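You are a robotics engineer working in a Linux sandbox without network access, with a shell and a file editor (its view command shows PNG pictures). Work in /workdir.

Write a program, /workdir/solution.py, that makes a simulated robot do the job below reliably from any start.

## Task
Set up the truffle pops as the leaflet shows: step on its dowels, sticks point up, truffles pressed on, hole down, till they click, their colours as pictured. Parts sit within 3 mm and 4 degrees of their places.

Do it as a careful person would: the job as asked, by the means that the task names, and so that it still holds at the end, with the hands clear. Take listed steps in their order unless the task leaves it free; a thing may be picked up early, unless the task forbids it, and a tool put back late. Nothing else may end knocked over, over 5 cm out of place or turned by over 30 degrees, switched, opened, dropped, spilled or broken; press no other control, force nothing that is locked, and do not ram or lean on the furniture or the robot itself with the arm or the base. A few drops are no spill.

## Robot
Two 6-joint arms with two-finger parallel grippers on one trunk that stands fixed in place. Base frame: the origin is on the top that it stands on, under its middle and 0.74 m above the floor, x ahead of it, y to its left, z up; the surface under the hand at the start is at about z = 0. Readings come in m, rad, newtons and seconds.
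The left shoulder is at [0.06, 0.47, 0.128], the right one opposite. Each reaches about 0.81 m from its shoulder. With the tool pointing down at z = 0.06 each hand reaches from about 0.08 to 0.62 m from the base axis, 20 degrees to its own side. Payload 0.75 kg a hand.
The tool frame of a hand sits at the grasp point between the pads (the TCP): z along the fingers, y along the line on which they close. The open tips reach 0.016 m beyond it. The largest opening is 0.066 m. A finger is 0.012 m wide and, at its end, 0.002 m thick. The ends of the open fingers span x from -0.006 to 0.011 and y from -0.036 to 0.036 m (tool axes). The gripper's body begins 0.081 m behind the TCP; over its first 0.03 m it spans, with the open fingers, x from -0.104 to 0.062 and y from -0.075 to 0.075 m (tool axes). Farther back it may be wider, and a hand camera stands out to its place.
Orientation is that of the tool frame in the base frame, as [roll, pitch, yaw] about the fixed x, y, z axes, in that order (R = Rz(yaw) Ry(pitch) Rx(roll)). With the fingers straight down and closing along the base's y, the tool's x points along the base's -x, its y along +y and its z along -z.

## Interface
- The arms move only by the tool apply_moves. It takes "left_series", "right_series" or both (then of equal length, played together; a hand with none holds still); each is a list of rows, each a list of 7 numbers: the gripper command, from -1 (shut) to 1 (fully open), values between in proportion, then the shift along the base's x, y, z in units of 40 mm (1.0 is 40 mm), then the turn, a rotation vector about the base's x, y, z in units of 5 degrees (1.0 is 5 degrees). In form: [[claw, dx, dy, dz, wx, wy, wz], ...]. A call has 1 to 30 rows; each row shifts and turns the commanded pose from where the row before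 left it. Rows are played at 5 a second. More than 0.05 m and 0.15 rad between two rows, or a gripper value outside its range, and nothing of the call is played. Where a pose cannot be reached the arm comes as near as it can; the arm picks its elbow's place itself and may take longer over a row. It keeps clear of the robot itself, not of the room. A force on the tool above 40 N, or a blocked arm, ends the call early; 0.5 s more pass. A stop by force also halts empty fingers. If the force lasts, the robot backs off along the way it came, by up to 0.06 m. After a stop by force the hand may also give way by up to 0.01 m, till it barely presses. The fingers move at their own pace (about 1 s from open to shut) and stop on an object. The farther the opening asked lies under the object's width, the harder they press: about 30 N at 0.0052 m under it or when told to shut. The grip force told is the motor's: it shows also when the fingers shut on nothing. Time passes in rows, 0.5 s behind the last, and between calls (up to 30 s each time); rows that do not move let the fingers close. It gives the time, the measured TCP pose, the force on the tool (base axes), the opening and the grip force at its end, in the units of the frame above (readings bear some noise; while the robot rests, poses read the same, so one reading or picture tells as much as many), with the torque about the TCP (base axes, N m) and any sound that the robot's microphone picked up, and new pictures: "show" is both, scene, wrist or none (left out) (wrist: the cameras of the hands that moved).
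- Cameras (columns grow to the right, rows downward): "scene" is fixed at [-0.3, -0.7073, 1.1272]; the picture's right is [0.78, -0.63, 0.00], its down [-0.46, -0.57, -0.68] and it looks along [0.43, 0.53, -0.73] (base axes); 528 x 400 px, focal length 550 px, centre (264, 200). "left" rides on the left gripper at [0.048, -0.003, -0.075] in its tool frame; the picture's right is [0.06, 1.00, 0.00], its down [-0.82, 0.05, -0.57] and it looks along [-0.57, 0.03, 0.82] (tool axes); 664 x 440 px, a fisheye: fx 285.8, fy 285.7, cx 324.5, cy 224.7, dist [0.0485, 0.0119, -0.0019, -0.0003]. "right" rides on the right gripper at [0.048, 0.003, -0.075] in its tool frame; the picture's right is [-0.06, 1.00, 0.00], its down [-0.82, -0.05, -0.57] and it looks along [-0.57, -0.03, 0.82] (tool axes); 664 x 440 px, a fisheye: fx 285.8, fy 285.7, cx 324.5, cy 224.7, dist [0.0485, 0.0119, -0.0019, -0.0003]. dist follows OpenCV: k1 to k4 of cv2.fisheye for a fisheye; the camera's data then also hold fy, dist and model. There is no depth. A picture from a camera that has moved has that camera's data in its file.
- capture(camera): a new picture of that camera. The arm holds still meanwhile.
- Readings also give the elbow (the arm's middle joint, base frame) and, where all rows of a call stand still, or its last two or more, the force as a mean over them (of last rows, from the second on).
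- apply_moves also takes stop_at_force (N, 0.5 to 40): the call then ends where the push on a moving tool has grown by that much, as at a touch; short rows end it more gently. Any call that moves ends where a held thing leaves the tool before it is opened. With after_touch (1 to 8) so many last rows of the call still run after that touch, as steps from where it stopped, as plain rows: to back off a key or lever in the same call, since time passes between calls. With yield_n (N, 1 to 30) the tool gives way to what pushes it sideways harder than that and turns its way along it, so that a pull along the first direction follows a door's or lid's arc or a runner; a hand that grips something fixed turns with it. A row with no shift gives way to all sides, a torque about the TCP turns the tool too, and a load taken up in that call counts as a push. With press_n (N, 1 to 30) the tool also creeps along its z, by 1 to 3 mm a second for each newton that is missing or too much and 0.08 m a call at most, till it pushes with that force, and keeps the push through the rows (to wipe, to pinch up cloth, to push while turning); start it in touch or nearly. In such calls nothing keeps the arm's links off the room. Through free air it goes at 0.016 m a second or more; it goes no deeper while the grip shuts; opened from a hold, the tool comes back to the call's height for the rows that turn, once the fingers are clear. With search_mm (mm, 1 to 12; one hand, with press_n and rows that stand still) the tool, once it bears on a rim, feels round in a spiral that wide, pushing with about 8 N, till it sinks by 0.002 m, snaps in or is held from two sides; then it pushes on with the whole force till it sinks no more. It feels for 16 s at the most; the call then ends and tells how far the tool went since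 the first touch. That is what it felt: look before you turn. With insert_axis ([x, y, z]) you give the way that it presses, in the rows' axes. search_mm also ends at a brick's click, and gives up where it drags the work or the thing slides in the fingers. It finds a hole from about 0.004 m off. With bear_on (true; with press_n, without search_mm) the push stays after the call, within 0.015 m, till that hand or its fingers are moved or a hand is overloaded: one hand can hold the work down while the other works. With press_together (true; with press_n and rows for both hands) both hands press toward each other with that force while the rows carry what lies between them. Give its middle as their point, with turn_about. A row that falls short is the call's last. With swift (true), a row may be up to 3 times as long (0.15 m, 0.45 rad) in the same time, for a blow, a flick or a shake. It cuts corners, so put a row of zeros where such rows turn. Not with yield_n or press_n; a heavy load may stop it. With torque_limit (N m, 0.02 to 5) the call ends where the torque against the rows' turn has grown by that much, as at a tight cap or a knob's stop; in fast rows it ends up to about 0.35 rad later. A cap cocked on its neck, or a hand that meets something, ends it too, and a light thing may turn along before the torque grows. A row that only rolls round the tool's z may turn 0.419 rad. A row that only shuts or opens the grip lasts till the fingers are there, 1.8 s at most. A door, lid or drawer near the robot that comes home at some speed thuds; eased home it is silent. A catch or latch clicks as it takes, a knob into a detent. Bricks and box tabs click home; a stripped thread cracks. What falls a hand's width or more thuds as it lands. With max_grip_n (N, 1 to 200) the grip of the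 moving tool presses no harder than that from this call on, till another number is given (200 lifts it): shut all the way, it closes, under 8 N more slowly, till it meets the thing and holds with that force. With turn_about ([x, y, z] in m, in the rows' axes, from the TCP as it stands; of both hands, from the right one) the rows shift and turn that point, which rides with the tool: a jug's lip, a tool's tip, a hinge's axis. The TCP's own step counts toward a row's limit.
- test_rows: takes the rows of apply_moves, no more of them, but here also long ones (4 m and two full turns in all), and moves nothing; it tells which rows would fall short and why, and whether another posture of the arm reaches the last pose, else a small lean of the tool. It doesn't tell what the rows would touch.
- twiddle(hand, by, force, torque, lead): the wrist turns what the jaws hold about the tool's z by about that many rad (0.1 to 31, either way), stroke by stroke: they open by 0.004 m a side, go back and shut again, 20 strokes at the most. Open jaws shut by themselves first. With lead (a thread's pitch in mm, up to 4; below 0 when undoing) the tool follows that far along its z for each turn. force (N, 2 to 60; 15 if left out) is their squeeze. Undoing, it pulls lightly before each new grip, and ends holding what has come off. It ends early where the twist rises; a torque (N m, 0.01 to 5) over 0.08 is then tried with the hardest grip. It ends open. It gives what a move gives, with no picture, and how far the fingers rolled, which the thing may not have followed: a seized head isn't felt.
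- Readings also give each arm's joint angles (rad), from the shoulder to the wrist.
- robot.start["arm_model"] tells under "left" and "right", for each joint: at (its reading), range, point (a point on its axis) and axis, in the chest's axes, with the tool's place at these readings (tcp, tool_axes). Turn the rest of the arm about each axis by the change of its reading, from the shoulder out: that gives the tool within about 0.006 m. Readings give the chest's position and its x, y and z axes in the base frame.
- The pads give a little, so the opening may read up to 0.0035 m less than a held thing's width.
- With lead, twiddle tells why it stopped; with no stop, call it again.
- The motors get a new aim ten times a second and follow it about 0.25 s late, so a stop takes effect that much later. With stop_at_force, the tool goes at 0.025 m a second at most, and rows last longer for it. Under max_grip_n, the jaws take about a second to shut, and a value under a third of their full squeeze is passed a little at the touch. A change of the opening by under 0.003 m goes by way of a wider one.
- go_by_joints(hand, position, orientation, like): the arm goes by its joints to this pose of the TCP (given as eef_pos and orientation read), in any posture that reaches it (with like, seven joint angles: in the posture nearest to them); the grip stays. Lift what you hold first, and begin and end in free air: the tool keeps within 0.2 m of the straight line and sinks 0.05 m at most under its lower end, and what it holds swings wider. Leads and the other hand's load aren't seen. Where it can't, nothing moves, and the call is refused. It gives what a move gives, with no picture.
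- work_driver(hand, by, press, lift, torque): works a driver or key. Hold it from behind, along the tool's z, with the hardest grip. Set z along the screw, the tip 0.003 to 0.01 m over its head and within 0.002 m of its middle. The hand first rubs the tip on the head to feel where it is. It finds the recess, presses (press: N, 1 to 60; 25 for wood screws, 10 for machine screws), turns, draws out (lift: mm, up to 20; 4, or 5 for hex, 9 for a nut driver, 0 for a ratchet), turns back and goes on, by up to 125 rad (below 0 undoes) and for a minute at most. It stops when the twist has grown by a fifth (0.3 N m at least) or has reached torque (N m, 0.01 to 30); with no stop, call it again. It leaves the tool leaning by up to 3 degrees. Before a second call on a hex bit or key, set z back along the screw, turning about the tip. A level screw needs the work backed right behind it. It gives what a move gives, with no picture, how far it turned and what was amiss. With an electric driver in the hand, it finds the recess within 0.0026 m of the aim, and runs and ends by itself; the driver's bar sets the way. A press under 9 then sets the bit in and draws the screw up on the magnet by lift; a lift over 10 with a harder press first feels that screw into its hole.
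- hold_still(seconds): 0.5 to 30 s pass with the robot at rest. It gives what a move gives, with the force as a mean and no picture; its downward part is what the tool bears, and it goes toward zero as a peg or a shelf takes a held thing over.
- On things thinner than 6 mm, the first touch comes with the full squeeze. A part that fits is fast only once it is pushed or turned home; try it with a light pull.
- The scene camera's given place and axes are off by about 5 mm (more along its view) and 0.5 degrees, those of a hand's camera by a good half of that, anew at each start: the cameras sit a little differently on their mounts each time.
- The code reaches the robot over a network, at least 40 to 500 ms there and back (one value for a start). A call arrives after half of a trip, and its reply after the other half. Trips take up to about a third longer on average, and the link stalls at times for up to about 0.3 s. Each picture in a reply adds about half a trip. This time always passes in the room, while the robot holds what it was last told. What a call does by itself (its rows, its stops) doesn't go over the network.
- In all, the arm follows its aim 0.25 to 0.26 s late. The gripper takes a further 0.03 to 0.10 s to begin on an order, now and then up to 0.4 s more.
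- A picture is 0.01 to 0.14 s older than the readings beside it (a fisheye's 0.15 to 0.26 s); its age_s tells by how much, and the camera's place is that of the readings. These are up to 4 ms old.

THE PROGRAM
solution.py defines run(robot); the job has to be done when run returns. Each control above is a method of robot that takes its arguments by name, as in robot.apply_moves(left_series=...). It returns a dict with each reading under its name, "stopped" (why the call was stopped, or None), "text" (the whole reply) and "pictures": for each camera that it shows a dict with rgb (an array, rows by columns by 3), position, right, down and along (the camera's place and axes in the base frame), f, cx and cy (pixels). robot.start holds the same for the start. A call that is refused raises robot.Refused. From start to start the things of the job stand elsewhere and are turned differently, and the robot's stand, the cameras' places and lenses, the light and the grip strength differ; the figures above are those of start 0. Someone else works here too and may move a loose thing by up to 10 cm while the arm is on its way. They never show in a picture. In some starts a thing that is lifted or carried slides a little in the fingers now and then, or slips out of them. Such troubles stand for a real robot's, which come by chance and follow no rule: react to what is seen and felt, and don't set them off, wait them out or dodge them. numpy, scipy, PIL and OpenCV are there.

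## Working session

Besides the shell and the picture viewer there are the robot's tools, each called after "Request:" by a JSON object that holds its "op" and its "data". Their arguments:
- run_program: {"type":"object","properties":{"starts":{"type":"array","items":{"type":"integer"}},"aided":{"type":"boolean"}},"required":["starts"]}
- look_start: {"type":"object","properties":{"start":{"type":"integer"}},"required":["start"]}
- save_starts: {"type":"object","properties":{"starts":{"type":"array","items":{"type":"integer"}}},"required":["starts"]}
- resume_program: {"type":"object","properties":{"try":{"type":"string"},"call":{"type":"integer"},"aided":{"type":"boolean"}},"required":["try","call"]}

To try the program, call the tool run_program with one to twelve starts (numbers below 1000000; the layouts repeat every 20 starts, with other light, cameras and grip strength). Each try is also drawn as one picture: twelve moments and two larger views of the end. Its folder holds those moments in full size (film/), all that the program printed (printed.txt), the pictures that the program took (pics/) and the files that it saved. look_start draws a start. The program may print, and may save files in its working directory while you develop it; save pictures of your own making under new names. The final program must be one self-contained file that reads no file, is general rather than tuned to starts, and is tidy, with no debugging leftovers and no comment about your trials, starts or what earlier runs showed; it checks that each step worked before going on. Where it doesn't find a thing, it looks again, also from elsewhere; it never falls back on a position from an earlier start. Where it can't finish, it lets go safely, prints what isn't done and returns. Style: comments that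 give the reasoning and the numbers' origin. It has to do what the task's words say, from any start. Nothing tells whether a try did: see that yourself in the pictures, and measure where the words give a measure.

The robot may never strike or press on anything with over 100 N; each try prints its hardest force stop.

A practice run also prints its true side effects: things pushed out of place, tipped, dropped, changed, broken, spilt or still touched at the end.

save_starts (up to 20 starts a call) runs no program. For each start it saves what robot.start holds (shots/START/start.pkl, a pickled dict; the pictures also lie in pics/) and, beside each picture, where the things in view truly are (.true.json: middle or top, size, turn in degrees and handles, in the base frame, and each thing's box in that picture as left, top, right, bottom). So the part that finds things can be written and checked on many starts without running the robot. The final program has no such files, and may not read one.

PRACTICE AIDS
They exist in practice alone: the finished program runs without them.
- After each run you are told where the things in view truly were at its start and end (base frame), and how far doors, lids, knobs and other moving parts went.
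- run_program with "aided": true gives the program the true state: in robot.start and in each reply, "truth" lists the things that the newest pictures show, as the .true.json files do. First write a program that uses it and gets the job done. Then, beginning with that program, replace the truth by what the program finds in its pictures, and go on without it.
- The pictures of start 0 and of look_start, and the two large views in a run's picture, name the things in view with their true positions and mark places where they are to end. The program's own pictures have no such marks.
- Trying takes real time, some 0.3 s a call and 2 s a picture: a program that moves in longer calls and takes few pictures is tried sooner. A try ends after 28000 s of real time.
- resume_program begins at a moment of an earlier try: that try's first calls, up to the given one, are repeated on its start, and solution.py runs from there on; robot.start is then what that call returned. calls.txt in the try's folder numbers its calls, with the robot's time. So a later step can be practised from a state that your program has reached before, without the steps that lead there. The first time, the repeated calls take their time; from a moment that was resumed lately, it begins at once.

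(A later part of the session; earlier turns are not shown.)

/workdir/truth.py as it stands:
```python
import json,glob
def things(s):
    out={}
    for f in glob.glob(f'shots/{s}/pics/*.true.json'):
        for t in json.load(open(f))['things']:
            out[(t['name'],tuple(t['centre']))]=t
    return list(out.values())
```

Request:
{"op": "run_program", "data": {"starts": [0], "aided": true}}

```text
start 0: the program ran to its end; ended at 24 s after 17 calls; force stops 0; side effects: none; picture: runs/002_start0/film.png
truly, at the start (base frame, m): pop stand middle [0.2, 0.093, 0.034], turned -141.0 degrees; upper step middle [0.461, 0.28, 0.029], turned 89.0 degrees; pop stick middle [0.309, 0.363, 0.07], turned -90.0 degrees; pop stick middle [0.309, 0.321, 0.07], turned -90.0 degrees; pop stick middle [0.309, 0.279, 0.07], turned -90.0 degrees; pop stick middle [0.309, 0.237, 0.07], turned -90.0 degrees; pop stick middle [0.359, 0.363, 0.07], turned -90.0 degrees; pop stick middle [0.359, 0.321, 0.07], turned -90.0 degrees; pop stick middle [0.359, 0.279, 0.07], turned -90.0 degrees; pop stick middle [0.359, 0.237, 0.07], turned -90.0 degrees; raspberry truffle middle [0.365, -0.386, 0.015], turned -128.0 degrees; cocoa truffle middle [0.254, -0.232, 0.03], turned -154.0 degrees; almond truffle middle [0.401, -0.022, 0.029], turned 13.0 degrees; raspberry truffle middle [0.395, 0.052, 0.029], turned -178.0 degrees; almond truffle middle [0.445, -0.147, 0.029], turned -86.0 degrees; raspberry truffle middle [0.381, -0.154, 0.033], turned 136.0 degrees
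truly, at the end (base frame, m): pop stand middle [0.2, 0.093, 0.034], turned -141.0 degrees; upper step middle [0.461, 0.28, 0.029], turned 89.0 degrees; pop stick middle [0.309, 0.363, 0.07], turned -90.0 degrees; pop stick middle [0.309, 0.321, 0.07], turned -90.0 degrees; pop stick middle [0.309, 0.279, 0.07], turned -90.0 degrees; pop stick middle [0.309, 0.237, 0.07], turned -90.0 degrees; pop stick middle [0.359, 0.363, 0.07], turned -90.0 degrees; pop stick middle [0.359, 0.321, 0.07], turned -90.0 degrees; pop stick middle [0.359, 0.279, 0.07], turned -90.0 degrees; raspberry truffle middle [0.365, -0.386, 0.015], turned -128.0 degrees; cocoa truffle middle [0.254, -0.232, 0.03], turned -154.0 degrees; almond truffle middle [0.401, -0.022, 0.029], turned 13.0 degrees; raspberry truffle middle [0.395, 0.052, 0.029], turned -178.0 degrees; almond truffle middle [0.445, -0.147, 0.029], turned -86.0 degrees; raspberry truffle middle [0.381, -0.154, 0.033], turned 136.0 degrees; cocoa truffle middle [0.384, -0.315, 0.033], turned 134.0 degrees
 -1.9] None 16.6 1.56
left [0.24  0.093 0.16 ] -> [0.2373, 0.0977, 0.1583] [ 0.61 -0.   -0.09] [-3.6, 7.3, -3.2] None 20.1 4.1
left [0.24  0.093 0.09 ] -> [0.2407, 0.0934, 0.0957] [-0.21 -0.69 -0.09] [1.5, -1.3, 3.0] None 22.2 1.08
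[{'name': 'pop stand', 'centre': [0.2, 0.093, 0.034], 'size': [0.22, 0.11, 0.04], 'yaw': -141.0, 'tilt': 0, 'foot_top_z': [0.014, 0.054]}, {'name': 'upper step', 'centre': [0.461, 0.28, 0.029], 'size': [0.22, 0.044, 0.03], 'yaw': 89.0, 'tilt': 0, 'foot_top_z': [0.014, 0.044]}, {'name': 'pop stick', 'centre': [0.309, 0.363, 0.07], 'size': [0.005, 0.005, 0.1], 'yaw': -90.0, 'tilt': 0, 'foot_top_z': [0.02, 0.12]}, {'name': 'pop stick', 'centre': [0.309, 0.321, 0.07], 'size': [0.005, 0.005, 0.1], 'yaw': -90.0, 'tilt': 0, 'foot_top_z': [0.02, 0.12]}, {'name': 'pop stick', 'centre': [0.309, 0.279, 0.07], 'size': [0.005, 0.005, 0.1], 'yaw': -90.0, 'tilt': 0, 'foot_top_z': [0.02, 0.12]}, {'name': 'pop stick', 'centre': [0.309, 0.237, 0.07], 'size': [0.005, 0.005, 0.1], 'yaw': -90.0, 'tilt': 0, 'foot_top_z': [0.02, 0.12]}, {'name': 'pop stick', 'centre': [0.359, 0.363, 0.07], 'size': [0.005, 0.005, 0.1], 'yaw': -90.0, 'tilt': 0, 'foot_top_z': [0.02, 0.12]}, {'name': 'pop stick', 'centre': [0.359, 0.321, 0.07], 'size': [0.005, 0.005, 0.1], 'yaw': -90.0, 'tilt': 0, 'foot_top_z': [0.02, 0.12]}, {'name': 'pop stick', 'centre': [0.359, 0.279, 0.07], 'size': [0.005, 0.005, 0.1], 'yaw': -90.0, 'tilt': 0, 'foot_top_z': [0.02, 0.12]}, {'name': 'pop stick', 'centre': [0.359, 0.237, 0.07], 'size': [0.005, 0.005, 0.1], 'yaw': -90.0, 'tilt': 0, 'foot_top_z': [0.02, 0.12]}, {'name': 'raspberry truffle', 'centre': [0.365, -0.386, 0.015], 'size': [0.033, 0.031, 0.031], 'yaw': -128.0, 'tilt': 0, 'foot_top_z': [0.0, 0.031]}, {'name': 'cocoa truffle', 'centre': [0.254, -0.232, 0.03], 'size': [0.033, 0.031, 0.031], 'yaw': -154.0, 'tilt': 9, 'foot_top_z': [0.012, 0.049]}, {'name': 'almond truffle', 'centre': [0.401, -0.022, 0.029], 'size': [0.033, 0.031, 0.031], 'yaw': 13.0, 'tilt': 0, 'foot_top_z':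 [0.014, 0.045]}, {'name': 'raspberry truffle', 'centre': [0.395, 0.052, 0.029], 'size': [0.033, 0.031, 0.031], 'yaw': -178.0, 'tilt': 0, 'foot_top_z': [0.014, 0.045]}, {'name': 'almond truffle', 'centre': [0.445, -0.147, 0.029], 'size': [0.033, 0.031, 0.031], 'yaw': -86.0, 'tilt': 0, 'foot_top_z': [0.014, 0.045]}, {'name': 'raspberry truffle', 'centre': [0.381, -0.154, 0.033], 'size': [0.033, 0.031, 0.031], 'yaw': 136.0, 'tilt': 0, 'foot_top_z': [0.018, 0.049]}]
```

```bash
cd /workdir && ls -R runs/002_start0 | head -70; cut -c1-300 runs/002_start0/printed.txt; cat runs/002_start0/calls.txt | cut -c1-200
```

```text
runs/002_start0:
calls.txt
film
film.png
log.pkl
pics
printed.txt
solution.py

runs/002_start0/film:
00_0s.png
01_7s.png
02_7s.png
03_12s.png
04_12s.png
05_17s.png
06_17s.png
07_22s.png
08_22s.png
09_23s.png
10_23s.png
11_24s.png

runs/002_start0/pics:
000_left.json
000_left.png
000_right.json
000_right.png
000_scene.json
000_scene.png
002_right.json
002_right.png
004_right.json
004_right.png
007_right.json
007_right.png
009_right.json
009_right.png
012_left.json
012_left.png
014_left.json
014_left.png
017_left.json
017_left.png
020_left.json
020_left.png
021_scene.json
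021_scene.png
/workdir/runs/002_start0 2
right [ 0.42 -0.06  0.26] -> [0.4165, -0.0604, 0.2618] [ 0.48 -0.01  0.33] [-4.8, -4.9, -0.8] None 1.4 0.83
t: 1.4
left_eef_pos: [0.3557, 0.2916, 0.2857]
left_orientation: [3.133, -0.019, 3.14]
left_contact_force: [-1.3, 1.1, -0.7]
left_ft_torque: [0.0, -0.1, 0.02]
left_opening: 0.0661
left_grasp_force: 0.1
left_joint angles: [0.541, -0.016, 0.0, 1.396, 0.002, 1.782, 0.539]
left_elbow: [0.1071, 0.442, 0.429]
right_eef_pos: [0.4165, -0.0604, 0.2618]
right_orientation: [3.133, 0.262, -3.138]
right_contact_force: [-4.8, -4.9, -0.8]
right_ft_torque: [0.09, -0.01, -0.06]
right_opening: 0.0661
right_grasp_force: 0.0
right_joint angles: [0.929, 0.754, 0.0, 0.295, -0.216, 1.918, 0.833]
right_elbow: [0.209, -0.271, 0.306]
right joints allow a turn about the tool's z of: [2.094, -3.84]
chest position: [-0.0, 0.0002, 0.1278]
chest axes: [[1.0, 0.0, 0.0], [0.0, 1.0, 0.0], [0.0, 0.0, 1.0]]
taken
right [ 0.45 -0.05  0.24] -> [0.4531, -0.0497, 0.233] [-0.7   0.6   0.37] [5.9, 9.4, 2.2] None 4.2 1.29
right [0.45 0.1  0.24] -> [0.4515, 0.0345, 0.2381] [-0.06 -0.13  0.71] [-4.3, -6.9, -0.8] None 6.5 1.04
right [ 0.3  -0.3   0.25] -> [0.302, -0.3657, 0.257] [ 0.89 -0.12 -0.2 ] [3.6, 2.3, 2.3] None 11.3 2.24
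left [0.309 0.237 0.15 ] -> [0.3099, 0.2399, 0.1554] [-0.21 -0.4   0.09] [1.4, -0.3, 4.0] None 14.1 1.44
left [0.45 0.28 0.15] -> [0.445, 0.2814, 0.1484] [0.09 0.52 0.32] [-7.3, 3.1, -1.9] None 16.6 1.56
left [0.24  0.093 0.16 ] -> [0.2373, 0.0977, 0.1583] [ 0.61 -0.   -0.09] [-3.6, 7.3, -3.2] None 20.1 4.1
left [0.24  0.093 0.09 ] -> [0.2407, 0.0934, 0.0957] [-0.21 -0.69 -0.09] [1.5, -1.3, 3.0] None 22.2 1.08
[{'name': 'pop stand', 'centre': [0.2, 0.093, 0.034], 'size': [0.22, 0.11, 0.04], 'yaw': -141.0, 'tilt': 0, 'foot_top_z': [0.014, 0.054]}, {'name': 'upper step', 'centre': [0.461, 0.28, 0.029], 'size': [0.22, 0.044, 0.03], 'yaw': 89.0, 'tilt': 0, 'foot_top_z': [0.014, 0.044]}, {'name': 'pop stick', 
1 1.4 s apply_moves
2 1.8 s capture
3 4.2 s apply_moves
4 4.6 s capture
5 6.5 s apply_moves
6 6.9 s capture
7 11.3 s apply_moves
8 11.8 s capture
9 14.1 s apply_moves
10 14.4 s capture
11 16.6 s apply_moves
12 17.0 s capture
13 20.1 s apply_moves
14 20.5 s capture
15 22.2 s apply_moves
16 22.6 s capture
17 23.2 s capture
```

View /workdir/runs/002_start0/film.png

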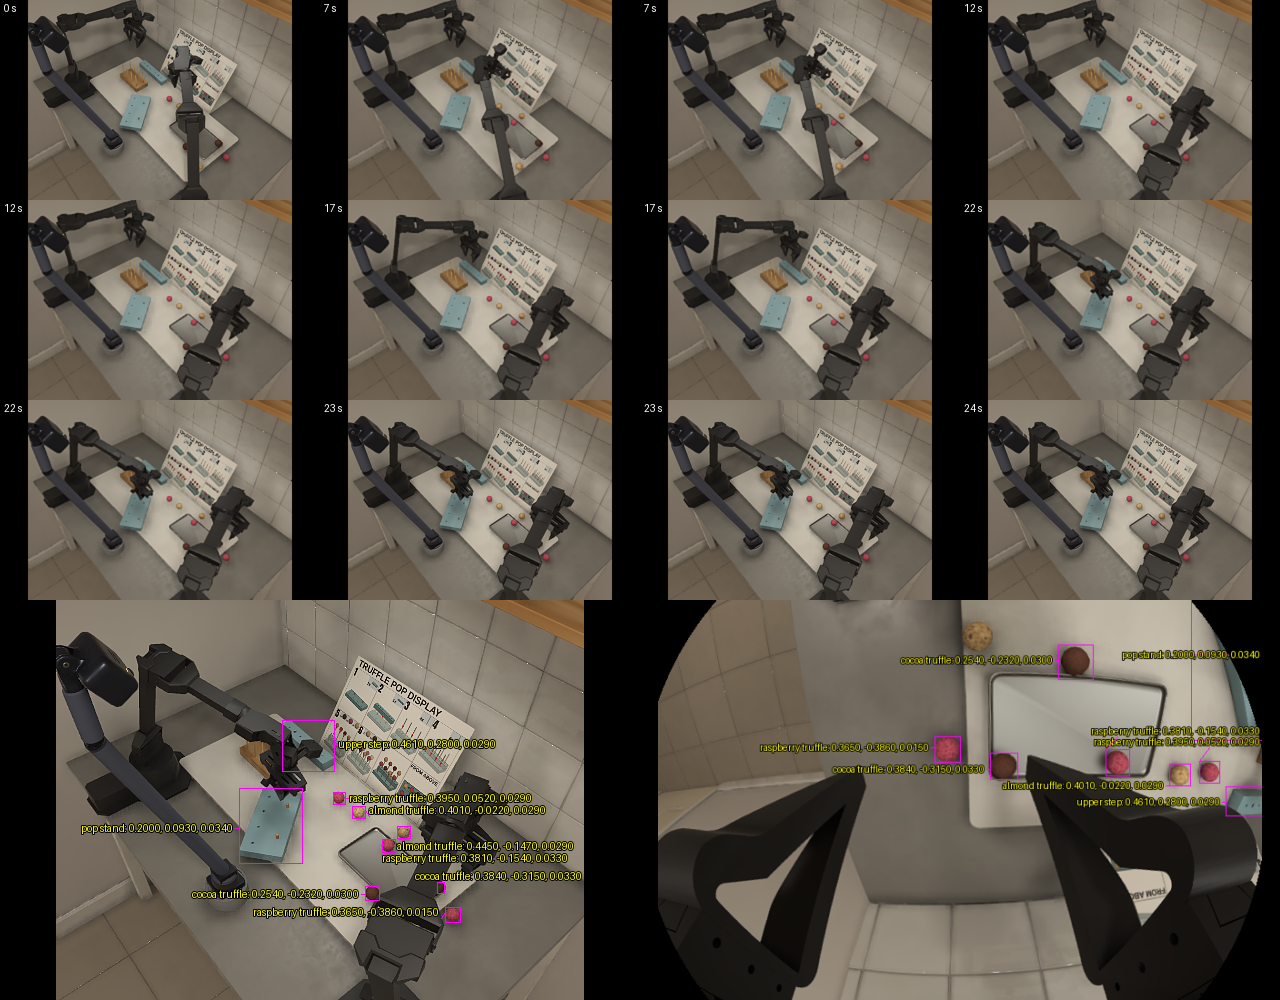

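```bash
cd /workdir && cat > mont.py <<'E'
import sys,cv2,numpy as np,os
def mont(ims,cols,out,scale=1,labels=None):
    o=[]
    for i,im in enumerate(ims):
        if isinstance(im,str):
            l=os.path.basename(im); im=cv2.imread(im)
        else: l=''
        if labels: l=str(labels[i])
        im=cv2.resize(im,None,fx=scale,fy=scale,interpolation=cv2.INTER_CUBIC if scale>1 else cv2.INTER_AREA) if scale!=1 else im.copy()
        cv2.putText(im,l,(4,14),0,0.45,(0,255,255),1); o.append(im)
    h=max(i.shape[0] for i in o);w=max(i.shape[1] for i in o)
    o=[cv2.copyMakeBorder(i,0,h-i.shape[0],0,w-i.shape[1],0) for i in o]
    while len(o)%cols:o.append(o[0]*0)
    cv2.imwrite(out,np.vstack([np.hstack(o[i:i+cols]) for i in range(0,len(o),cols)]))
if __name__=='__main__':
    mont(sys.argv[3:],int(sys.argv[1]),'v/m.png',float(sys.argv[2]))
E
python3 -c "
from mont import *
P='runs/002_start0/pics/'
mont([cv2.imread(P+n+'_right.png')[::-1,::-1].copy() for n in('002','007')],2,'v/m.png',1.5)
mont([P+n+'_left.png' for n in('012','014','017','020')],2,'v/m2.png',1.4)
"
```

```text
(no output)
```

View /workdir/v/m.png

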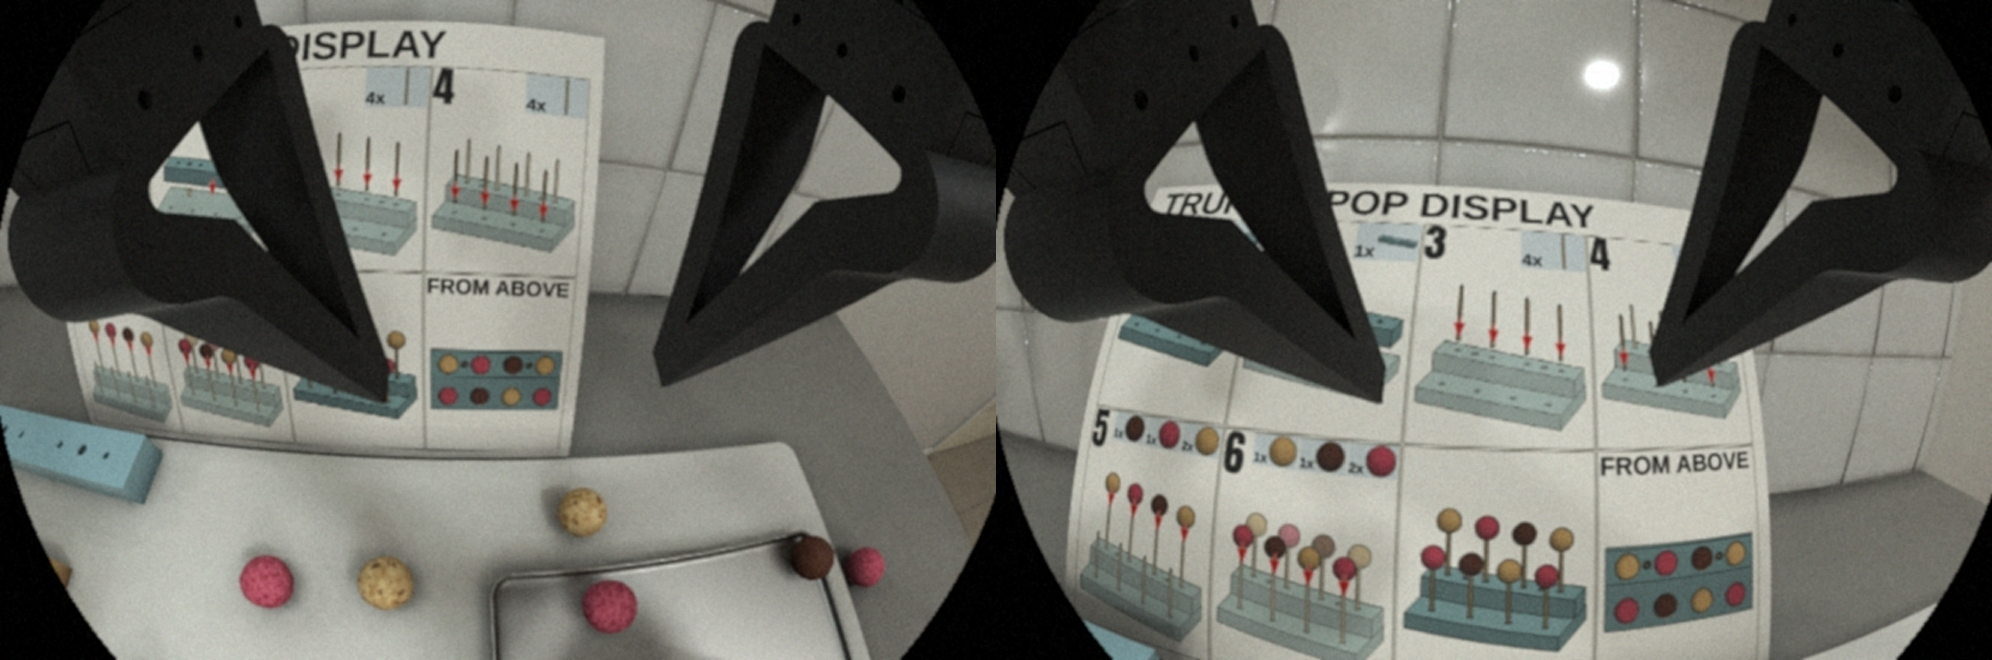

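View /workdir/v/m2.png

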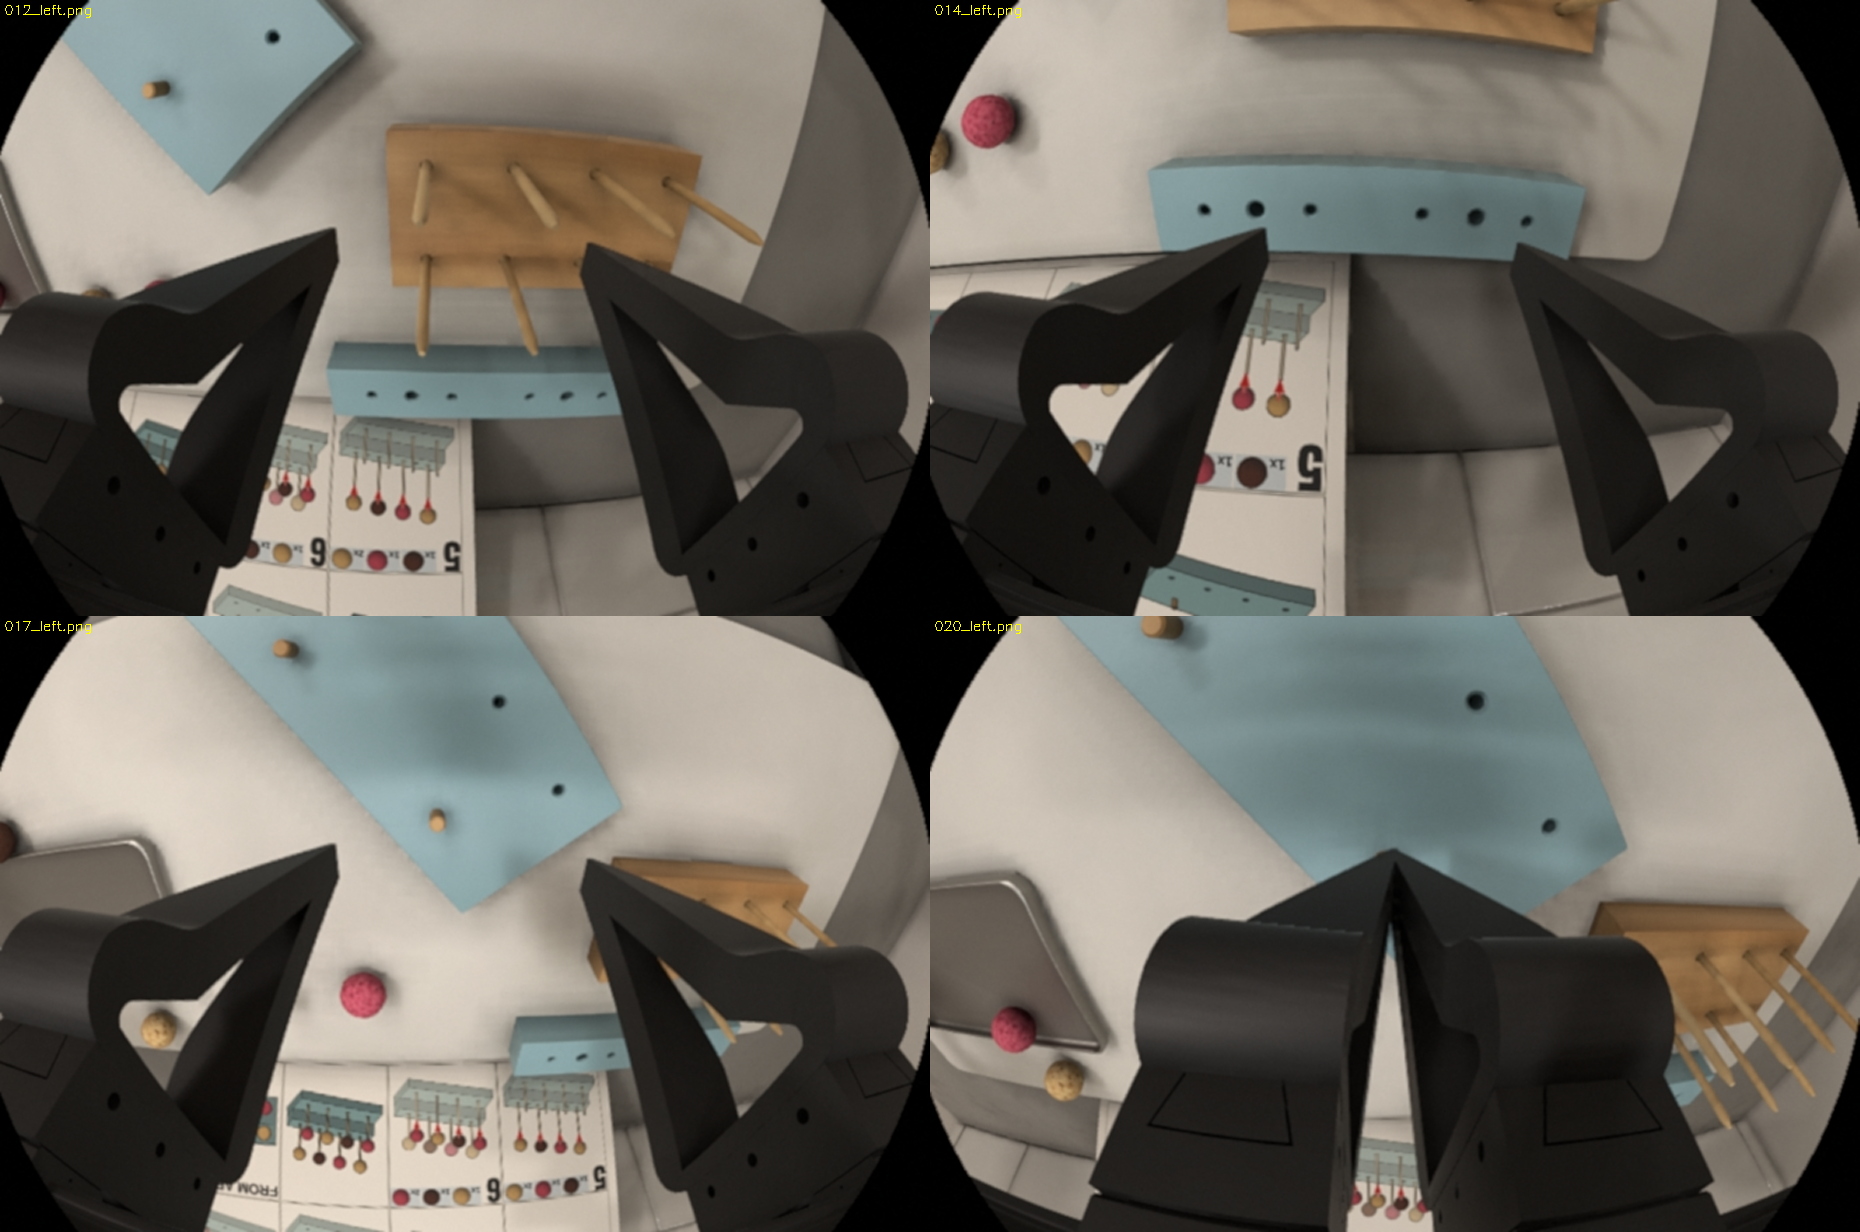

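```bash
cd /workdir
cat > base.py <<'E'
import numpy as np, pickle, time, os
from scipy.spatial.transform import Rotation as Rot
np.set_printoptions(suppress=True,linewidth=170,precision=4)
def R_of(o): return Rot.from_euler('xyz',o).as_matrix()
def rv(w): return Rot.from_rotvec(w).as_matrix()
def lg(R): return Rot.from_matrix(R).as_rotvec()
DOWN=np.diag([-1.,1,-1])
Ry=lambda a:Rot.from_euler('y',a,degrees=True).as_matrix()
Rz=lambda a:Rot.from_euler('z',a,degrees=True).as_matrix()
Rx=lambda a:Rot.from_euler('x',a,degrees=True).as_matrix()
def toolR(az,lean): return Rz(az)@Ry(-lean)@DOWN
IDX=[0,1,3,4,5,6]
class Kin:
    def __init__(s,start,h):
        m=start['arm_model'][h]; c=np.array(start['chest position'])
        s.at=np.array(m['at'])[IDX]; s.pt=np.array(m['point'])[IDX]+[0,0,c[2]]; ax=np.array(m['axis'])[IDX]
        s.ax=ax/np.linalg.norm(ax,axis=1)[:,None]; s.rng=np.array(m['range'])[IDX]
        s.p0=np.array(m['tcp'])+[0,0,c[2]]; s.R0=Rot.from_matrix(np.array(m['tool_axes']).T).as_matrix()
    def fk(s,q,jac=False):
        R=np.eye(3);t=np.zeros(3);A=[];P=[]
        for i in range(6):
            A.append(R@s.ax[i]);P.append(R@s.pt[i]+t)
            Ri=rv(s.ax[i]*(q[i]-s.at[i])); t=t+R@(s.pt[i]-Ri@s.pt[i]); R=R@Ri
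        p=R@s.p0+t;R=R@s.R0
        if jac:
            A=np.array(A);P=np.array(P)
            return p,R,np.vstack([np.cross(A,p-P).T,A.T])
        return p,R
    def ik(s,p,R,q):
        q=np.array(q,float)
        for i in range(60):
            p1,R1,J=s.fk(q,True); e=np.r_[p-p1,lg(R@R1.T)]
            if np.abs(e).max()<1e-7:break
            d=np.linalg.solve(J.T@J+1e-6*np.eye(6),J.T@e); q+=d*min(1,0.3/np.abs(d).max())
        return q
class Bot:
    def __init__(s,robot):
        s.robot=robot;s.r=robot.start;s.log=[]
        s.cmd={h:[np.array(robot.start[h+'_eef_pos']),R_of(robot.start[h+'_orientation'])] for h in('left','right')}
        s.g={'left':1,'right':1}
        if 'arm_model' in robot.start: s.kin={h:Kin(robot.start,h) for h in s.cmd}
        s.rec(robot.start,'start',None)
    def rec(s,r,tag,h):
        s.log.append(dict(r=r,tag=tag,h=h,cmd={k:[v[0].copy(),v[1].copy()] for k,v in s.cmd.items()}))
    def move(s,h,p,R,g=None,tag='',still=0,step=0.035,**kw):
        if g is not None:s.g[h]=g
        g=s.g[h]
        p=np.array(p,float);p0,R0=s.cmd[h]
        w=lg(R@R0.T)
        n=int(max(1,np.ceil(np.linalg.norm(p-p0)/step),np.ceil(np.linalg.norm(w)/0.14)))
        rows=[[g,*map(float,(p-p0)/n/0.04),*map(float,np.degrees(w)/5/n)]]*n+[[g,0,0,0,0,0,0]]*still
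        kw[h+'_series']=rows
        r=s.robot.apply_moves(**kw); s.r=r
        s.cmd[h]=[p,R]; s.rec(r,tag,h)
        return r
    def cap(s,c,tag='cap'):
        r=s.robot.capture(camera=c); s.rec({**s.r,**r},tag,c); return r
    def pose(s,h): return np.array(s.r[h+'_eef_pos']),R_of(s.r[h+'_orientation'])
    def q(s,h): return np.array(s.r[h+'_joint angles'])[IDX]
    def save(s): pickle.dump(s.log,open('log.pkl','wb'))
E
cat base.py > solution.py; cat >> solution.py <<'E'
def run(robot):
    t0=time.time(); print('wall',t0)
    b=Bot(robot)
    T={t['name']:t for t in robot.start['truth']}
    c=np.array(T['pop stand']['centre'])
    rng=np.random.default_rng(1)
    b.move('right',[0.3,-0.35,0.25],DOWN)
    h='left'
    b.move(h,[0.25,0.15,0.18],toolR(-50,20))
    k=b.kin[h]; q0=k.ik(*b.cmd[h],b.q(h))
    for a in [0.03,0.02,0.01,0.005,0,-0.005,-0.01,-0.015,-0.02,-0.03,-0.03,-0.02,-0.01,0,0.01,0.02]:
        b.move(h,*k.fk(q0+a),tag='fr')
    b.r=robot.hold_still(seconds=5); b.rec(b.r,'fr',h)
    print('fr',time.time()-t0)
    for h,sg in(('left',1),('right',-1)):
        sh=np.array([0.06,0.47*sg]); d=c[:2]-sh; az0=np.degrees(np.arctan2(d[1],d[0]))
        for (da,lean,z,back) in[(0,0,0.18,0.03),(40*sg,0,0.15,0.02),(70*sg,0,0.13,0.0),(0,25,0.13,0.06),(-25*sg,15,0.16,0.06),(40*sg,25,0.14,0.05),(0,45,0.13,0.08),(10*sg,0,0.09,0.0)]:
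            az=az0+da
            p=c-back*np.array([np.cos(np.radians(az)),np.sin(np.radians(az)),0]);p[2]=z
            b.move(h,p,toolR(az,lean),still=2); b.cap(h)
        b.move(h,b.cmd[h][0]+[0,0,0.1],b.cmd[h][1])
        b.move(h,[0.3,0.33*sg,0.22],DOWN,still=2); b.cap(h)
        for g in(0,-0.85,-1):
            b.move(h,[0.3,0.33*sg,0.22],DOWN,g=g,still=2); b.cap(h)
    print('end',time.time()-t0)
    b.save()
E
```

```text
(no output)
```

Request:
{"op": "run_program", "data": {"starts": [1,4,6,15], "aided": true}}

```text
start 1: the program ran to its end; ended at 88 s after 69 calls; force stops 0; side effects: none; picture: runs/003_start1/film.png
truly, at the start (base frame, m): pop stand middle [0.199, -0.004, 0.034], turned -64.0 degrees; upper step middle [0.434, 0.062, 0.029], turned -99.0 degrees; pop stick middle [0.303, 0.301, 0.07], turned -91.0 degrees; pop stick middle [0.302, 0.259, 0.07], turned -91.0 degrees; pop stick middle [0.301, 0.217, 0.07], turned -91.0 degrees; pop stick middle [0.301, 0.175, 0.07], turned -91.0 degrees; pop stick middle [0.353, 0.301, 0.07], turned -91.0 degrees; pop stick middle [0.352, 0.259, 0.07], turned -91.0 degrees; pop stick middle [0.351, 0.217, 0.07], turned -91.0 degrees; pop stick middle [0.351, 0.175, 0.07], turned -91.0 degrees; raspberry truffle middle [0.229, -0.343, 0.029], turned -91.0 degrees; cocoa truffle middle [0.225, -0.232, 0.029], turned -146.0 degrees; almond truffle middle [0.244, -0.483, 0.016], turned -33.0 degrees; raspberry truffle middle [0.42, -0.323, 0.029], turned 4.0 degrees; almond truffle middle [0.162, -0.207, 0.029], turned -166.0 degrees; raspberry truffle middle [0.317, -0.289, 0.033], turned -78.0 degrees
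truly, at the end (base frame, m): pop stand middle [0.199, -0.004, 0.034], turned -64.0 degrees; upper step middle [0.434, 0.062, 0.029], turned -99.0 degrees; pop stick middle [0.303, 0.301, 0.07], turned -91.0 degrees; pop stick middle [0.302, 0.259, 0.07], turned -91.0 degrees; pop stick middle [0.301, 0.217, 0.07], turned -91.0 degrees; pop stick middle [0.301, 0.175, 0.07], turned -91.0 degrees; pop stick middle [0.353, 0.301, 0.07], turned -91.0 degrees; pop stick middle [0.352, 0.259, 0.07], turned -91.0 degrees; pop stick middle [0.351, 0.217, 0.07], turned -91.0 degrees; pop stick middle [0.351, 0.175, 0.07], turned -91.0 degrees; raspberry truffle middle [0.229, -0.343, 0.029], turned -91.0 degrees; cocoa truffle middle [0.225, -0.232, 0.029], turned -146.0 degrees; almond truffle middle [0.244, -0.483, 0.016], turned -33.0 degrees; raspberry truffle middle [0.42, -0.323, 0.029], turned 4.0 degrees; almond truffle middle [0.162, -0.207, 0.029], turned -166.0 degrees; raspberry truffle middle [0.317, -0.289, 0.033], turned -78.0 degrees
wall 1797977550.3462768
fr 18.710959434509277
end 94.5443639755249

start 4: the program ran to its end; ended at 84 s after 69 calls; force stops 0; side effects: none; picture: runs/003_start4/film.png
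truly, at the start (base frame, m): pop stand middle [0.236, 0.004, 0.034], turned -89.0 degrees; upper step middle [0.432, 0.039, 0.029], turned 96.0 degrees; pop stick middle [0.292, 0.308, 0.07], turned -89.0 degrees; pop stick middle [0.292, 0.266, 0.07], turned -89.0 degrees; pop stick middle [0.293, 0.224, 0.07], turned -89.0 degrees; pop stick middle [0.293, 0.182, 0.07], turned -89.0 degrees; pop stick middle [0.342, 0.308, 0.07], turned -89.0 degrees; pop stick middle [0.342, 0.266, 0.07], turned -89.0 degrees; pop stick middle [0.343, 0.224, 0.07], turned -89.0 degrees; pop stick middle [0.343, 0.182, 0.07], turned -89.0 degrees; raspberry truffle middle [0.209, -0.363, 0.029], turned 103.0 degrees; cocoa truffle middle [0.417, -0.369, 0.03], turned 133.0 degrees; almond truffle middle [0.282, -0.285, 0.033], turned -44.0 degrees; raspberry truffle middle [0.139, 0.01, 0.029], turned -68.0 degrees; almond truffle middle [0.381, -0.508, 0.015], turned -158.0 degrees; raspberry truffle middle [0.469, -0.244, 0.029], turned 101.0 degrees
truly, at the end (base frame, m): pop stand middle [0.236, 0.004, 0.034], turned -89.0 degrees; upper step middle [0.432, 0.039, 0.029], turned 96.0 degrees; pop stick middle [0.292, 0.308, 0.07], turned -89.0 degrees; pop stick middle [0.292, 0.266, 0.07], turned -89.0 degrees; pop stick middle [0.293, 0.224, 0.07], turned -89.0 degrees; pop stick middle [0.293, 0.182, 0.07], turned -89.0 degrees; pop stick middle [0.342, 0.308, 0.07], turned -89.0 degrees; pop stick middle [0.342, 0.266, 0.07], turned -89.0 degrees; pop stick middle [0.343, 0.224, 0.07], turned -89.0 degrees; pop stick middle [0.343, 0.182, 0.07], turned -89.0 degrees; raspberry truffle middle [0.209, -0.363, 0.029], turned 103.0 degrees; almond truffle middle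 [0.282, -0.285, 0.033], turned -44.0 degrees; raspberry truffle middle [0.139, 0.01, 0.029], turned -68.0 degrees; almond truffle middle [0.381, -0.508, 0.015], turned -158.0 degrees; raspberry truffle middle [0.469, -0.244, 0.029], turned 101.0 degrees; cocoa truffle middle [0.201, -0.168, 0.029], turned 3.0 degrees
wall 1797977549.3467588
fr 18.8729465007782
end 97.53507089614868

start 6: the program ran to its end; ended at 89 s after 69 calls; force stops 0; side effects: none; picture: runs/003_start6/film.png
truly, at the start (base frame, m): pop stand middle [0.181, -0.02, 0.034], turned 83.0 degrees; upper step middle [0.382, -0.034, 0.029], turned -90.0 degrees; pop stick middle [0.301, 0.268, 0.07], turned -90.0 degrees; pop stick middle [0.301, 0.226, 0.07], turned -90.0 degrees; pop stick middle [0.301, 0.184, 0.07], turned -90.0 degrees; pop stick middle [0.301, 0.142, 0.07], turned -90.0 degrees; pop stick middle [0.351, 0.269, 0.07], turned -90.0 degrees; pop stick middle [0.351, 0.227, 0.07], turned -90.0 degrees; pop stick middle [0.351, 0.185, 0.07], turned -90.0 degrees; pop stick middle [0.351, 0.143, 0.07], turned -90.0 degrees; raspberry truffle middle [0.324, -0.156, 0.029], turned -124.0 degrees; cocoa truffle middle [0.336, -0.346, 0.033], turned -15.0 degrees; almond truffle middle [0.186, -0.258, 0.029], turned 10.0 degrees; raspberry truffle middle [0.372, -0.445, 0.029], turned 95.0 degrees; almond truffle middle [0.421, -0.176, 0.029], turned 9.0 degrees; raspberry truffle middle [0.219, -0.328, 0.029], turned 74.0 degrees
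truly, at the end (base frame, m): pop stand middle [0.181, -0.02, 0.034], turned 83.0 degrees; upper step middle [0.382, -0.034, 0.029], turned -90.0 degrees; pop stick middle [0.301, 0.268, 0.07], turned -90.0 degrees; pop stick middle [0.301, 0.226, 0.07], turned -90.0 degrees; pop stick middle [0.301, 0.184, 0.07], turned -90.0 degrees; pop stick middle [0.301, 0.142, 0.07], turned -90.0 degrees; pop stick middle [0.351, 0.269, 0.07], turned -90.0 degrees; pop stick middle [0.351, 0.227, 0.07], turned -90.0 degrees; pop stick middle [0.351, 0.185, 0.07], turned -90.0 degrees; pop stick middle [0.351, 0.143, 0.07], turned -90.0 degrees; raspberry truffle middle [0.324, -0.156, 0.029], turned -124.0 degrees; cocoa truffle middle [0.336, -0.346, 0.033], turned -15.0 degrees; almond truffle middle [0.186, -0.258, 0.029], turned 10.0 degrees; raspberry truffle middle [0.372, -0.445, 0.029], turned 95.0 degrees; almond truffle middle [0.421, -0.176, 0.029], turned 9.0 degrees; raspberry truffle middle [0.219, -0.328, 0.029], turned 74.0 degrees
wall 1797977550.8604782
fr 19.192588329315186
end 99.82442116737366

start 15: the program ran to its end; ended at 111 s after 69 calls; force stops 0; side effects: none; picture: runs/003_start15/film.png
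truly, at the start (base frame, m): pop stand middle [0.21, 0.027, 0.034], turned 27.0 degrees; upper step middle [0.383, 0.034, 0.029], turned -91.0 degrees; pop stick middle [0.306, 0.338, 0.07], turned -91.0 degrees; pop stick middle [0.305, 0.296, 0.07], turned -91.0 degrees; pop stick middle [0.305, 0.254, 0.07], turned -91.0 degrees; pop stick middle [0.305, 0.212, 0.07], turned -91.0 degrees; pop stick middle [0.356, 0.337, 0.07], turned -91.0 degrees; pop stick middle [0.355, 0.295, 0.07], turned -91.0 degrees; pop stick middle [0.355, 0.253, 0.07], turned -91.0 degrees; pop stick middle [0.354, 0.211, 0.07], turned -91.0 degrees; raspberry truffle middle [0.421, -0.131, 0.029], turned 38.0 degrees; cocoa truffle middle [0.318, -0.202, 0.033], turned -132.0 degrees; almond truffle middle [0.434, -0.205, 0.029], turned -47.0 degrees; raspberry truffle middle [0.161, -0.104, 0.029], turned -169.0 degrees; almond truffle middle [0.207, -0.187, 0.03], turned 136.0 degrees; raspberry truffle middle [0.239, -0.298, 0.029], turned -82.0 degrees
truly, at the end (base frame, m): pop stand middle [0.21, 0.027, 0.034], turned 27.0 degrees; upper step middle [0.383, 0.034, 0.029], turned -91.0 degrees; pop stick middle [0.306, 0.338, 0.07], turned -91.0 degrees; pop stick middle [0.305, 0.296, 0.07], turned -91.0 degrees; pop stick middle [0.305, 0.254, 0.07], turned -91.0 degrees; pop stick middle [0.305, 0.212, 0.07], turned -91.0 degrees; pop stick middle [0.356, 0.337, 0.07], turned -91.0 degrees; pop stick middle [0.355, 0.295, 0.07], turned -91.0 degrees; pop stick middle [0.355, 0.253, 0.07], turned -91.0 degrees; pop stick middle [0.354, 0.211, 0.07], turned -91.0 degrees; raspberry truffle middle [0.421, -0.131, 0.029], turned 38.0 degrees; cocoa truffle middle [0.318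, -0.202, 0.033], turned -132.0 degrees; almond truffle middle [0.434, -0.205, 0.029], turned -47.0 degrees; raspberry truffle middle [0.161, -0.104, 0.029], turned -169.0 degrees; almond truffle middle [0.207, -0.187, 0.03], turned 136.0 degrees; raspberry truffle middle [0.239, -0.298, 0.029], turned -82.0 degrees
wall 1797977553.685397
fr 22.690349102020264
end 113.51143455505371
```

```bash
cd /workdir; ls runs; head runs/00[3-9]*/printed.txt
```

```text
002_start0
003_start1
003_start15
003_start4
003_start6
==> runs/003_start1/printed.txt <==
wall 1797977550.3462768
fr 18.710959434509277
end 94.5443639755249

==> runs/003_start15/printed.txt <==
wall 1797977553.685397
fr 22.690349102020264
end 113.51143455505371

==> runs/003_start4/printed.txt <==
wall 1797977549.3467588
fr 18.8729465007782
end 97.53507089614868

==> runs/003_start6/printed.txt <==
wall 1797977550.8604782
fr 19.192588329315186
end 99.82442116737366
```

```bash
cd /workdir && cat > a1.py <<'E'
from base import *
import sys
for s in(1,4):
    L=pickle.load(open(f'runs/003_start{s}/log.pkl','rb'))
    k=Kin(L[0]['r'],'left');q0=None
    for e in L:
        if e['tag']!='fr':continue
        r=e['r'];qr=np.array(r['left_joint angles'])[IDX]
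        q=k.ik(np.array(r['left_eef_pos']),R_of(r['left_orientation']),qr); qc=k.ik(*e['cmd']['left'],qr)
        if q0 is None:q0=qc-0.03
        J=k.fk(q,True)[2]; tau=J.T@np.r_[r['left_contact_force'],r['left_ft_torque']]
        print(round((qc-q0)[0]*1000),(1000*(q-q0)).round(1),(1000*(q-qr)).round(1),tau.round(2))
    print(q0)
# regress torque on lag
for s in(1,4,6,15):
  L=pickle.load(open(f'runs/003_start{s}/log.pkl','rb'))
  for h in('left','right'):
    k=Kin(L[0]['r'],h);X=[];Y=[]
    for e in L:
        if e['h']!=h or e['tag']=='cap':continue
        r=e['r'];qr=np.array(r[h+'_joint angles'])[IDX]
        if np.linalg.norm(r[h+'_eef_pos']-e['cmd'][h][0])>0.015:break
        q=k.ik(np.array(r[h+'_eef_pos']),R_of(r[h+'_orientation']),qr); qc=k.ik(*e['cmd'][h],qr)
        J=k.fk(q,True)[2]; Y.append(J.T@np.r_[r[h+'_contact_force'],r[h+'_ft_torque']]);X.append(q-qc)
    X=np.array(X);Y=np.array(Y)
    f=[np.polyfit(X[:,i],Y[:,i],1) for i in range(6)]
    print(s,h,len(X),np.array(f)[:,0].round(1),np.array([np.std(Y[:,i]-np.polyval(f[i],X[:,i])) for i in range(6)]).round(2),(500*(X.max(0)-X.min(0))).round(1))
E
python3 a1.py
```

```text
30 [17.3 12.3 23.7 50.5 37.5  3. ] [-0.5 -0.3 -0.6  0.9  1.5 -2.4] [ 0.03 -1.12 -1.24 -0.14 -0.33 -0.11]
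20 [18.5 12.  27.8 38.  33.2 10.5] [ 0.7 -0.5 -0.6  0.4  0.2  0.1] [0.39 0.63 0.66 0.29 0.15 0.07]
10 [ 5.3 10.3 25.3 30.2 20.9 -7.4] [ 1.5  1.8 -1.1 -0.4 -0.   1.2] [0.29 1.62 1.59 0.32 0.36 0.11]
5 [ -1.5   4.6  17.4  29.8  17.2 -11.7] [-0.3  1.1 -1.9 -0.8  0.2  1.9] [0.17 1.19 0.84 0.21 0.07 0.09]
0 [ -5.5   0.6  12.3  22.1  14.6 -14. ] [ 0.7  0.1  0.   0.5  0.7 -0.4] [0.28 1.63 1.51 0.33 0.3  0.12]
-5 [-13.3  -7.1   9.7  21.3  -1.2 -30.3] [-1.1 -0.7  0.4  0.7 -1.2 -2.6] [ 0.04  0.83  0.49  0.04  0.   -0.02]
-10 [-17.   -7.7   0.6  16.6   2.2 -33.6] [ 0.2  0.7  0.3  1.9  0.2 -2. ] [0.37 1.43 1.36 0.25 0.28 0.07]
-15 [-18.8 -12.   -2.9   9.4  -3.  -33.9] [ 0.4  0.5  0.8 -0.2 -1.   0.8] [0.16 1.25 1.37 0.24 0.36 0.09]
-20 [-24.7 -18.3  -4.9   2.3 -12.8 -36.9] [-0.5  1.1 -0.3  1.7 -0.8 -0.3] [0.5  1.36 1.27 0.41 0.28 0.12]
-30 [-31.1 -25.4 -20.9 -10.7 -16.2 -38.9] [ 0.1  1.1 -0.2  0.7  1.9 -0.2] [-0.16  1.35  1.55  0.12  0.43  0.1 ]
-30 [-32.8 -25.5 -21.5 -10.6 -17.5 -42.4] [ 0.4  0.9 -0.8  0.8  0.6 -0.7] [0.4  1.44 1.36 0.39 0.27 0.16]
-20 [-31.6 -26.1 -22.2  -2.1 -15.4 -39.6] [ 1.6  0.3  0.5 -1.8  0.6  2. ] [-0.23 -0.51 -1.64 -0.21 -0.88 -0.04]
-10 [-23.3 -26.2 -12.   10.5  -6.2 -36.4] [ 0.9  0.2 -0.4  0.9  0.8 -1.7] [-0.25 -1.08 -1.61 -0.35 -0.62 -0.16]
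0 [-15.7 -14.6  -0.4  22.8  -1.2 -29.7] [-0.5  0.8 -0.7 -0.9 -1.1 -0. ] [-0.35 -1.15 -1.4  -0.32 -0.43 -0.1 ]
10 [ -1.   -6.4   8.8  26.6  14.1 -16.4] [ 0.2  0.1 -0.5  1.   0.1 -0.8] [-0.55 -1.23 -1.35 -0.41 -0.4  -0.1 ]
20 [ 7.3  1.2 22.6 38.5 21.6 -2.7] [-0.5 -0.3  0.3  0.8 -0.3 -1.1] [-0.03 -0.65 -1.2  -0.17 -0.54 -0.1 ]
20 [ 8.9  2.1 28.  38.8 20.4  0. ] [ 0.1  0.5  1.6 -0.9 -1.5 -0.4] [-0.16 -0.76 -1.13 -0.2  -0.36 -0.11]
[ 1.0712 -0.1555  1.9477 -0.0796  1.009   0.2286]
30 [17.1 15.9 29.  41.9 30.3  9.5] [ 1.2  0.2 -0.9 -0.7  1.9  1.9] [-0.11 -0.6  -0.63 -0.22 -0.18 -0.12]
20 [17.6 19.4 29.1 37.1 23.8  5.6] [ 1.6 -0.3 -0.8 -0.5  0.4  0.1] [ 0.52  0.74 -0.29  0.39 -0.44  0.13]
10 [10.7 13.7 26.5 26.9 14.8 -1.2] [-0.2 -1.  -0.4 -0.7  1.4 -1.7] [0.45 1.45 1.14 0.36 0.12 0.09]
5 [  1.9  11.7  14.9  27.4  14.2 -12.6] [ 0.  -1.  -1.   1.8  0.8 -2.1] [0.25 1.12 1.12 0.22 0.29 0.09]
0 [ -3.4   8.    8.7  24.8   8.2 -18. ] [ 1.7 -0.7 -1.2 -2.8 -0.1  2.5] [0.01 1.36 0.9  0.16 0.04 0.11]
-5 [ -7.2   0.3   5.2  18.2  -1.7 -25.4] [ 0.9 -0.4 -0.7 -0.5  1.   1. ] [ 0.02  1.34  0.79  0.16 -0.01  0.1 ]
-10 [-10.2  -4.8   4.4   4.7  -3.4 -25.2] [-0.2  0.5 -1.6  0.1  2.2  1.2] [ 0.13  1.47  1.08  0.15  0.09 -0.02]
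-15 [-16.2  -8.9   0.2   2.5 -10.1 -32. ] [ 0.9 -0.6  1.3 -2.2 -0.5  1.5] [0.   1.62 1.58 0.1  0.38 0.07]
-20 [-25.9 -12.2 -10.6   4.3  -9.6 -42.8] [ 0.2  0.1 -2.5 -0.3  3.   0.7] [0.17 1.36 0.88 0.14 0.08 0.07]
-30 [-33.6 -21.4 -20.8  -3.7 -19.5 -51.2] [ 0.5  0.9 -2.7 -1.3  2.1  1.3] [0.43 1.78 1.44 0.38 0.21 0.08]
-30 [-33.6 -22.3 -20.7  -4.1 -20.7 -50.9] [ 0.5  0.  -0.6 -1.7  1.   1.5] [0.31 1.49 1.49 0.33 0.36 0.13]
-20 [-33.9 -22.9 -19.7  -1.4 -16.2 -41.7] [ 0.2 -0.6  0.3  1.   0.4 -0.3] [-0.22  0.1  -0.4  -0.17 -0.37 -0.05]
-10 [-23.  -20.9 -15.3   2.7  -5.  -27.1] [ 1.1 -0.6 -0.3  0.1  0.7  2.4] [-0.22 -0.98 -1.22 -0.27 -0.46 -0.09]
0 [-15.8  -9.1  -9.3  14.    8.9 -20.5] [ 1.3 -0.8  0.7 -0.6 -0.5 -0.1] [-0.38 -1.16 -1.64 -0.4  -0.62 -0.13]
10 [-3.8 -2.3  2.2 22.1 17.4 -8.4] [-0.7  1.  -1.8  0.5  2.1  0.1] [-0.07 -1.35 -1.56 -0.18 -0.51 -0.09]
20 [ 5.3  6.6 12.1 33.3 27.9 -1.2] [-0.6 -1.1 -0.8  0.6  0.5 -1.7] [-0.13 -1.2  -1.24 -0.16 -0.2  -0.07]
20 [ 8.1  7.9 16.4 32.1 26.5  2.4] [ 0.2  0.2  0.5 -0.5 -0.9  0.9] [-0.15 -0.76 -0.74 -0.19 -0.1  -0.06]
[ 1.0711 -0.1557  1.9471 -0.0796  1.0096  0.2285]
1 left 26 [ 20.   67.1 127.2   1.3 -46.    0.2] [0.29 0.75 1.05 0.24 0.87 0.1 ] [11.3 13.  20.5 66.6 16.3 69.2]
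1 right 14 [  3.1  19.7 100.5   0.1 -47.5  -0.2] [0.32 0.59 1.17 0.14 1.04 0.05] [10.8 16.  22.  66.9 16.4 70.5]
4 left 31 [ 32.3  65.  123.    1.5 -23.3  -0. ] [0.29 0.76 1.1  0.21 0.95 0.07] [12.5 18.2 19.4 60.9 16.5 61.6]
4 right 14 [ 17.3  -7.7  96.4  -0.5 -49.8  -0.1] [0.38 0.47 1.08 0.15 1.14 0.05] [11.3 13.4 28.5 74.5 19.1 73.9]
6 left 31 [ 16.5  51.8 103.5   0.9 -33.6   0.2] [0.25 0.67 1.13 0.22 0.94 0.08] [14.7 16.1 21.4 69.2 19.1 69.4]
6 right 14 [ -0.1   3.8 124.1  -2.3 -59.5   1.6] [0.29 0.59 0.89 0.08 1.15 0.06] [ 8.  13.6 19.4 30.2 12.3 28.1]
15 left 31 [ 18.9  59.7  94.8   1.6 -33.9   1.5] [0.3  0.69 1.01 0.18 0.77 0.08] [16.  16.2 25.  37.7 17.3 37.1]
15 right 14 [ 49.6  22.1 152.4   0.6 -11.3  -0.5] [0.27 0.62 1.76 0.15 1.54 0.07] [ 8.1 12.5 17.7 56.4 19.3 59.9]
```

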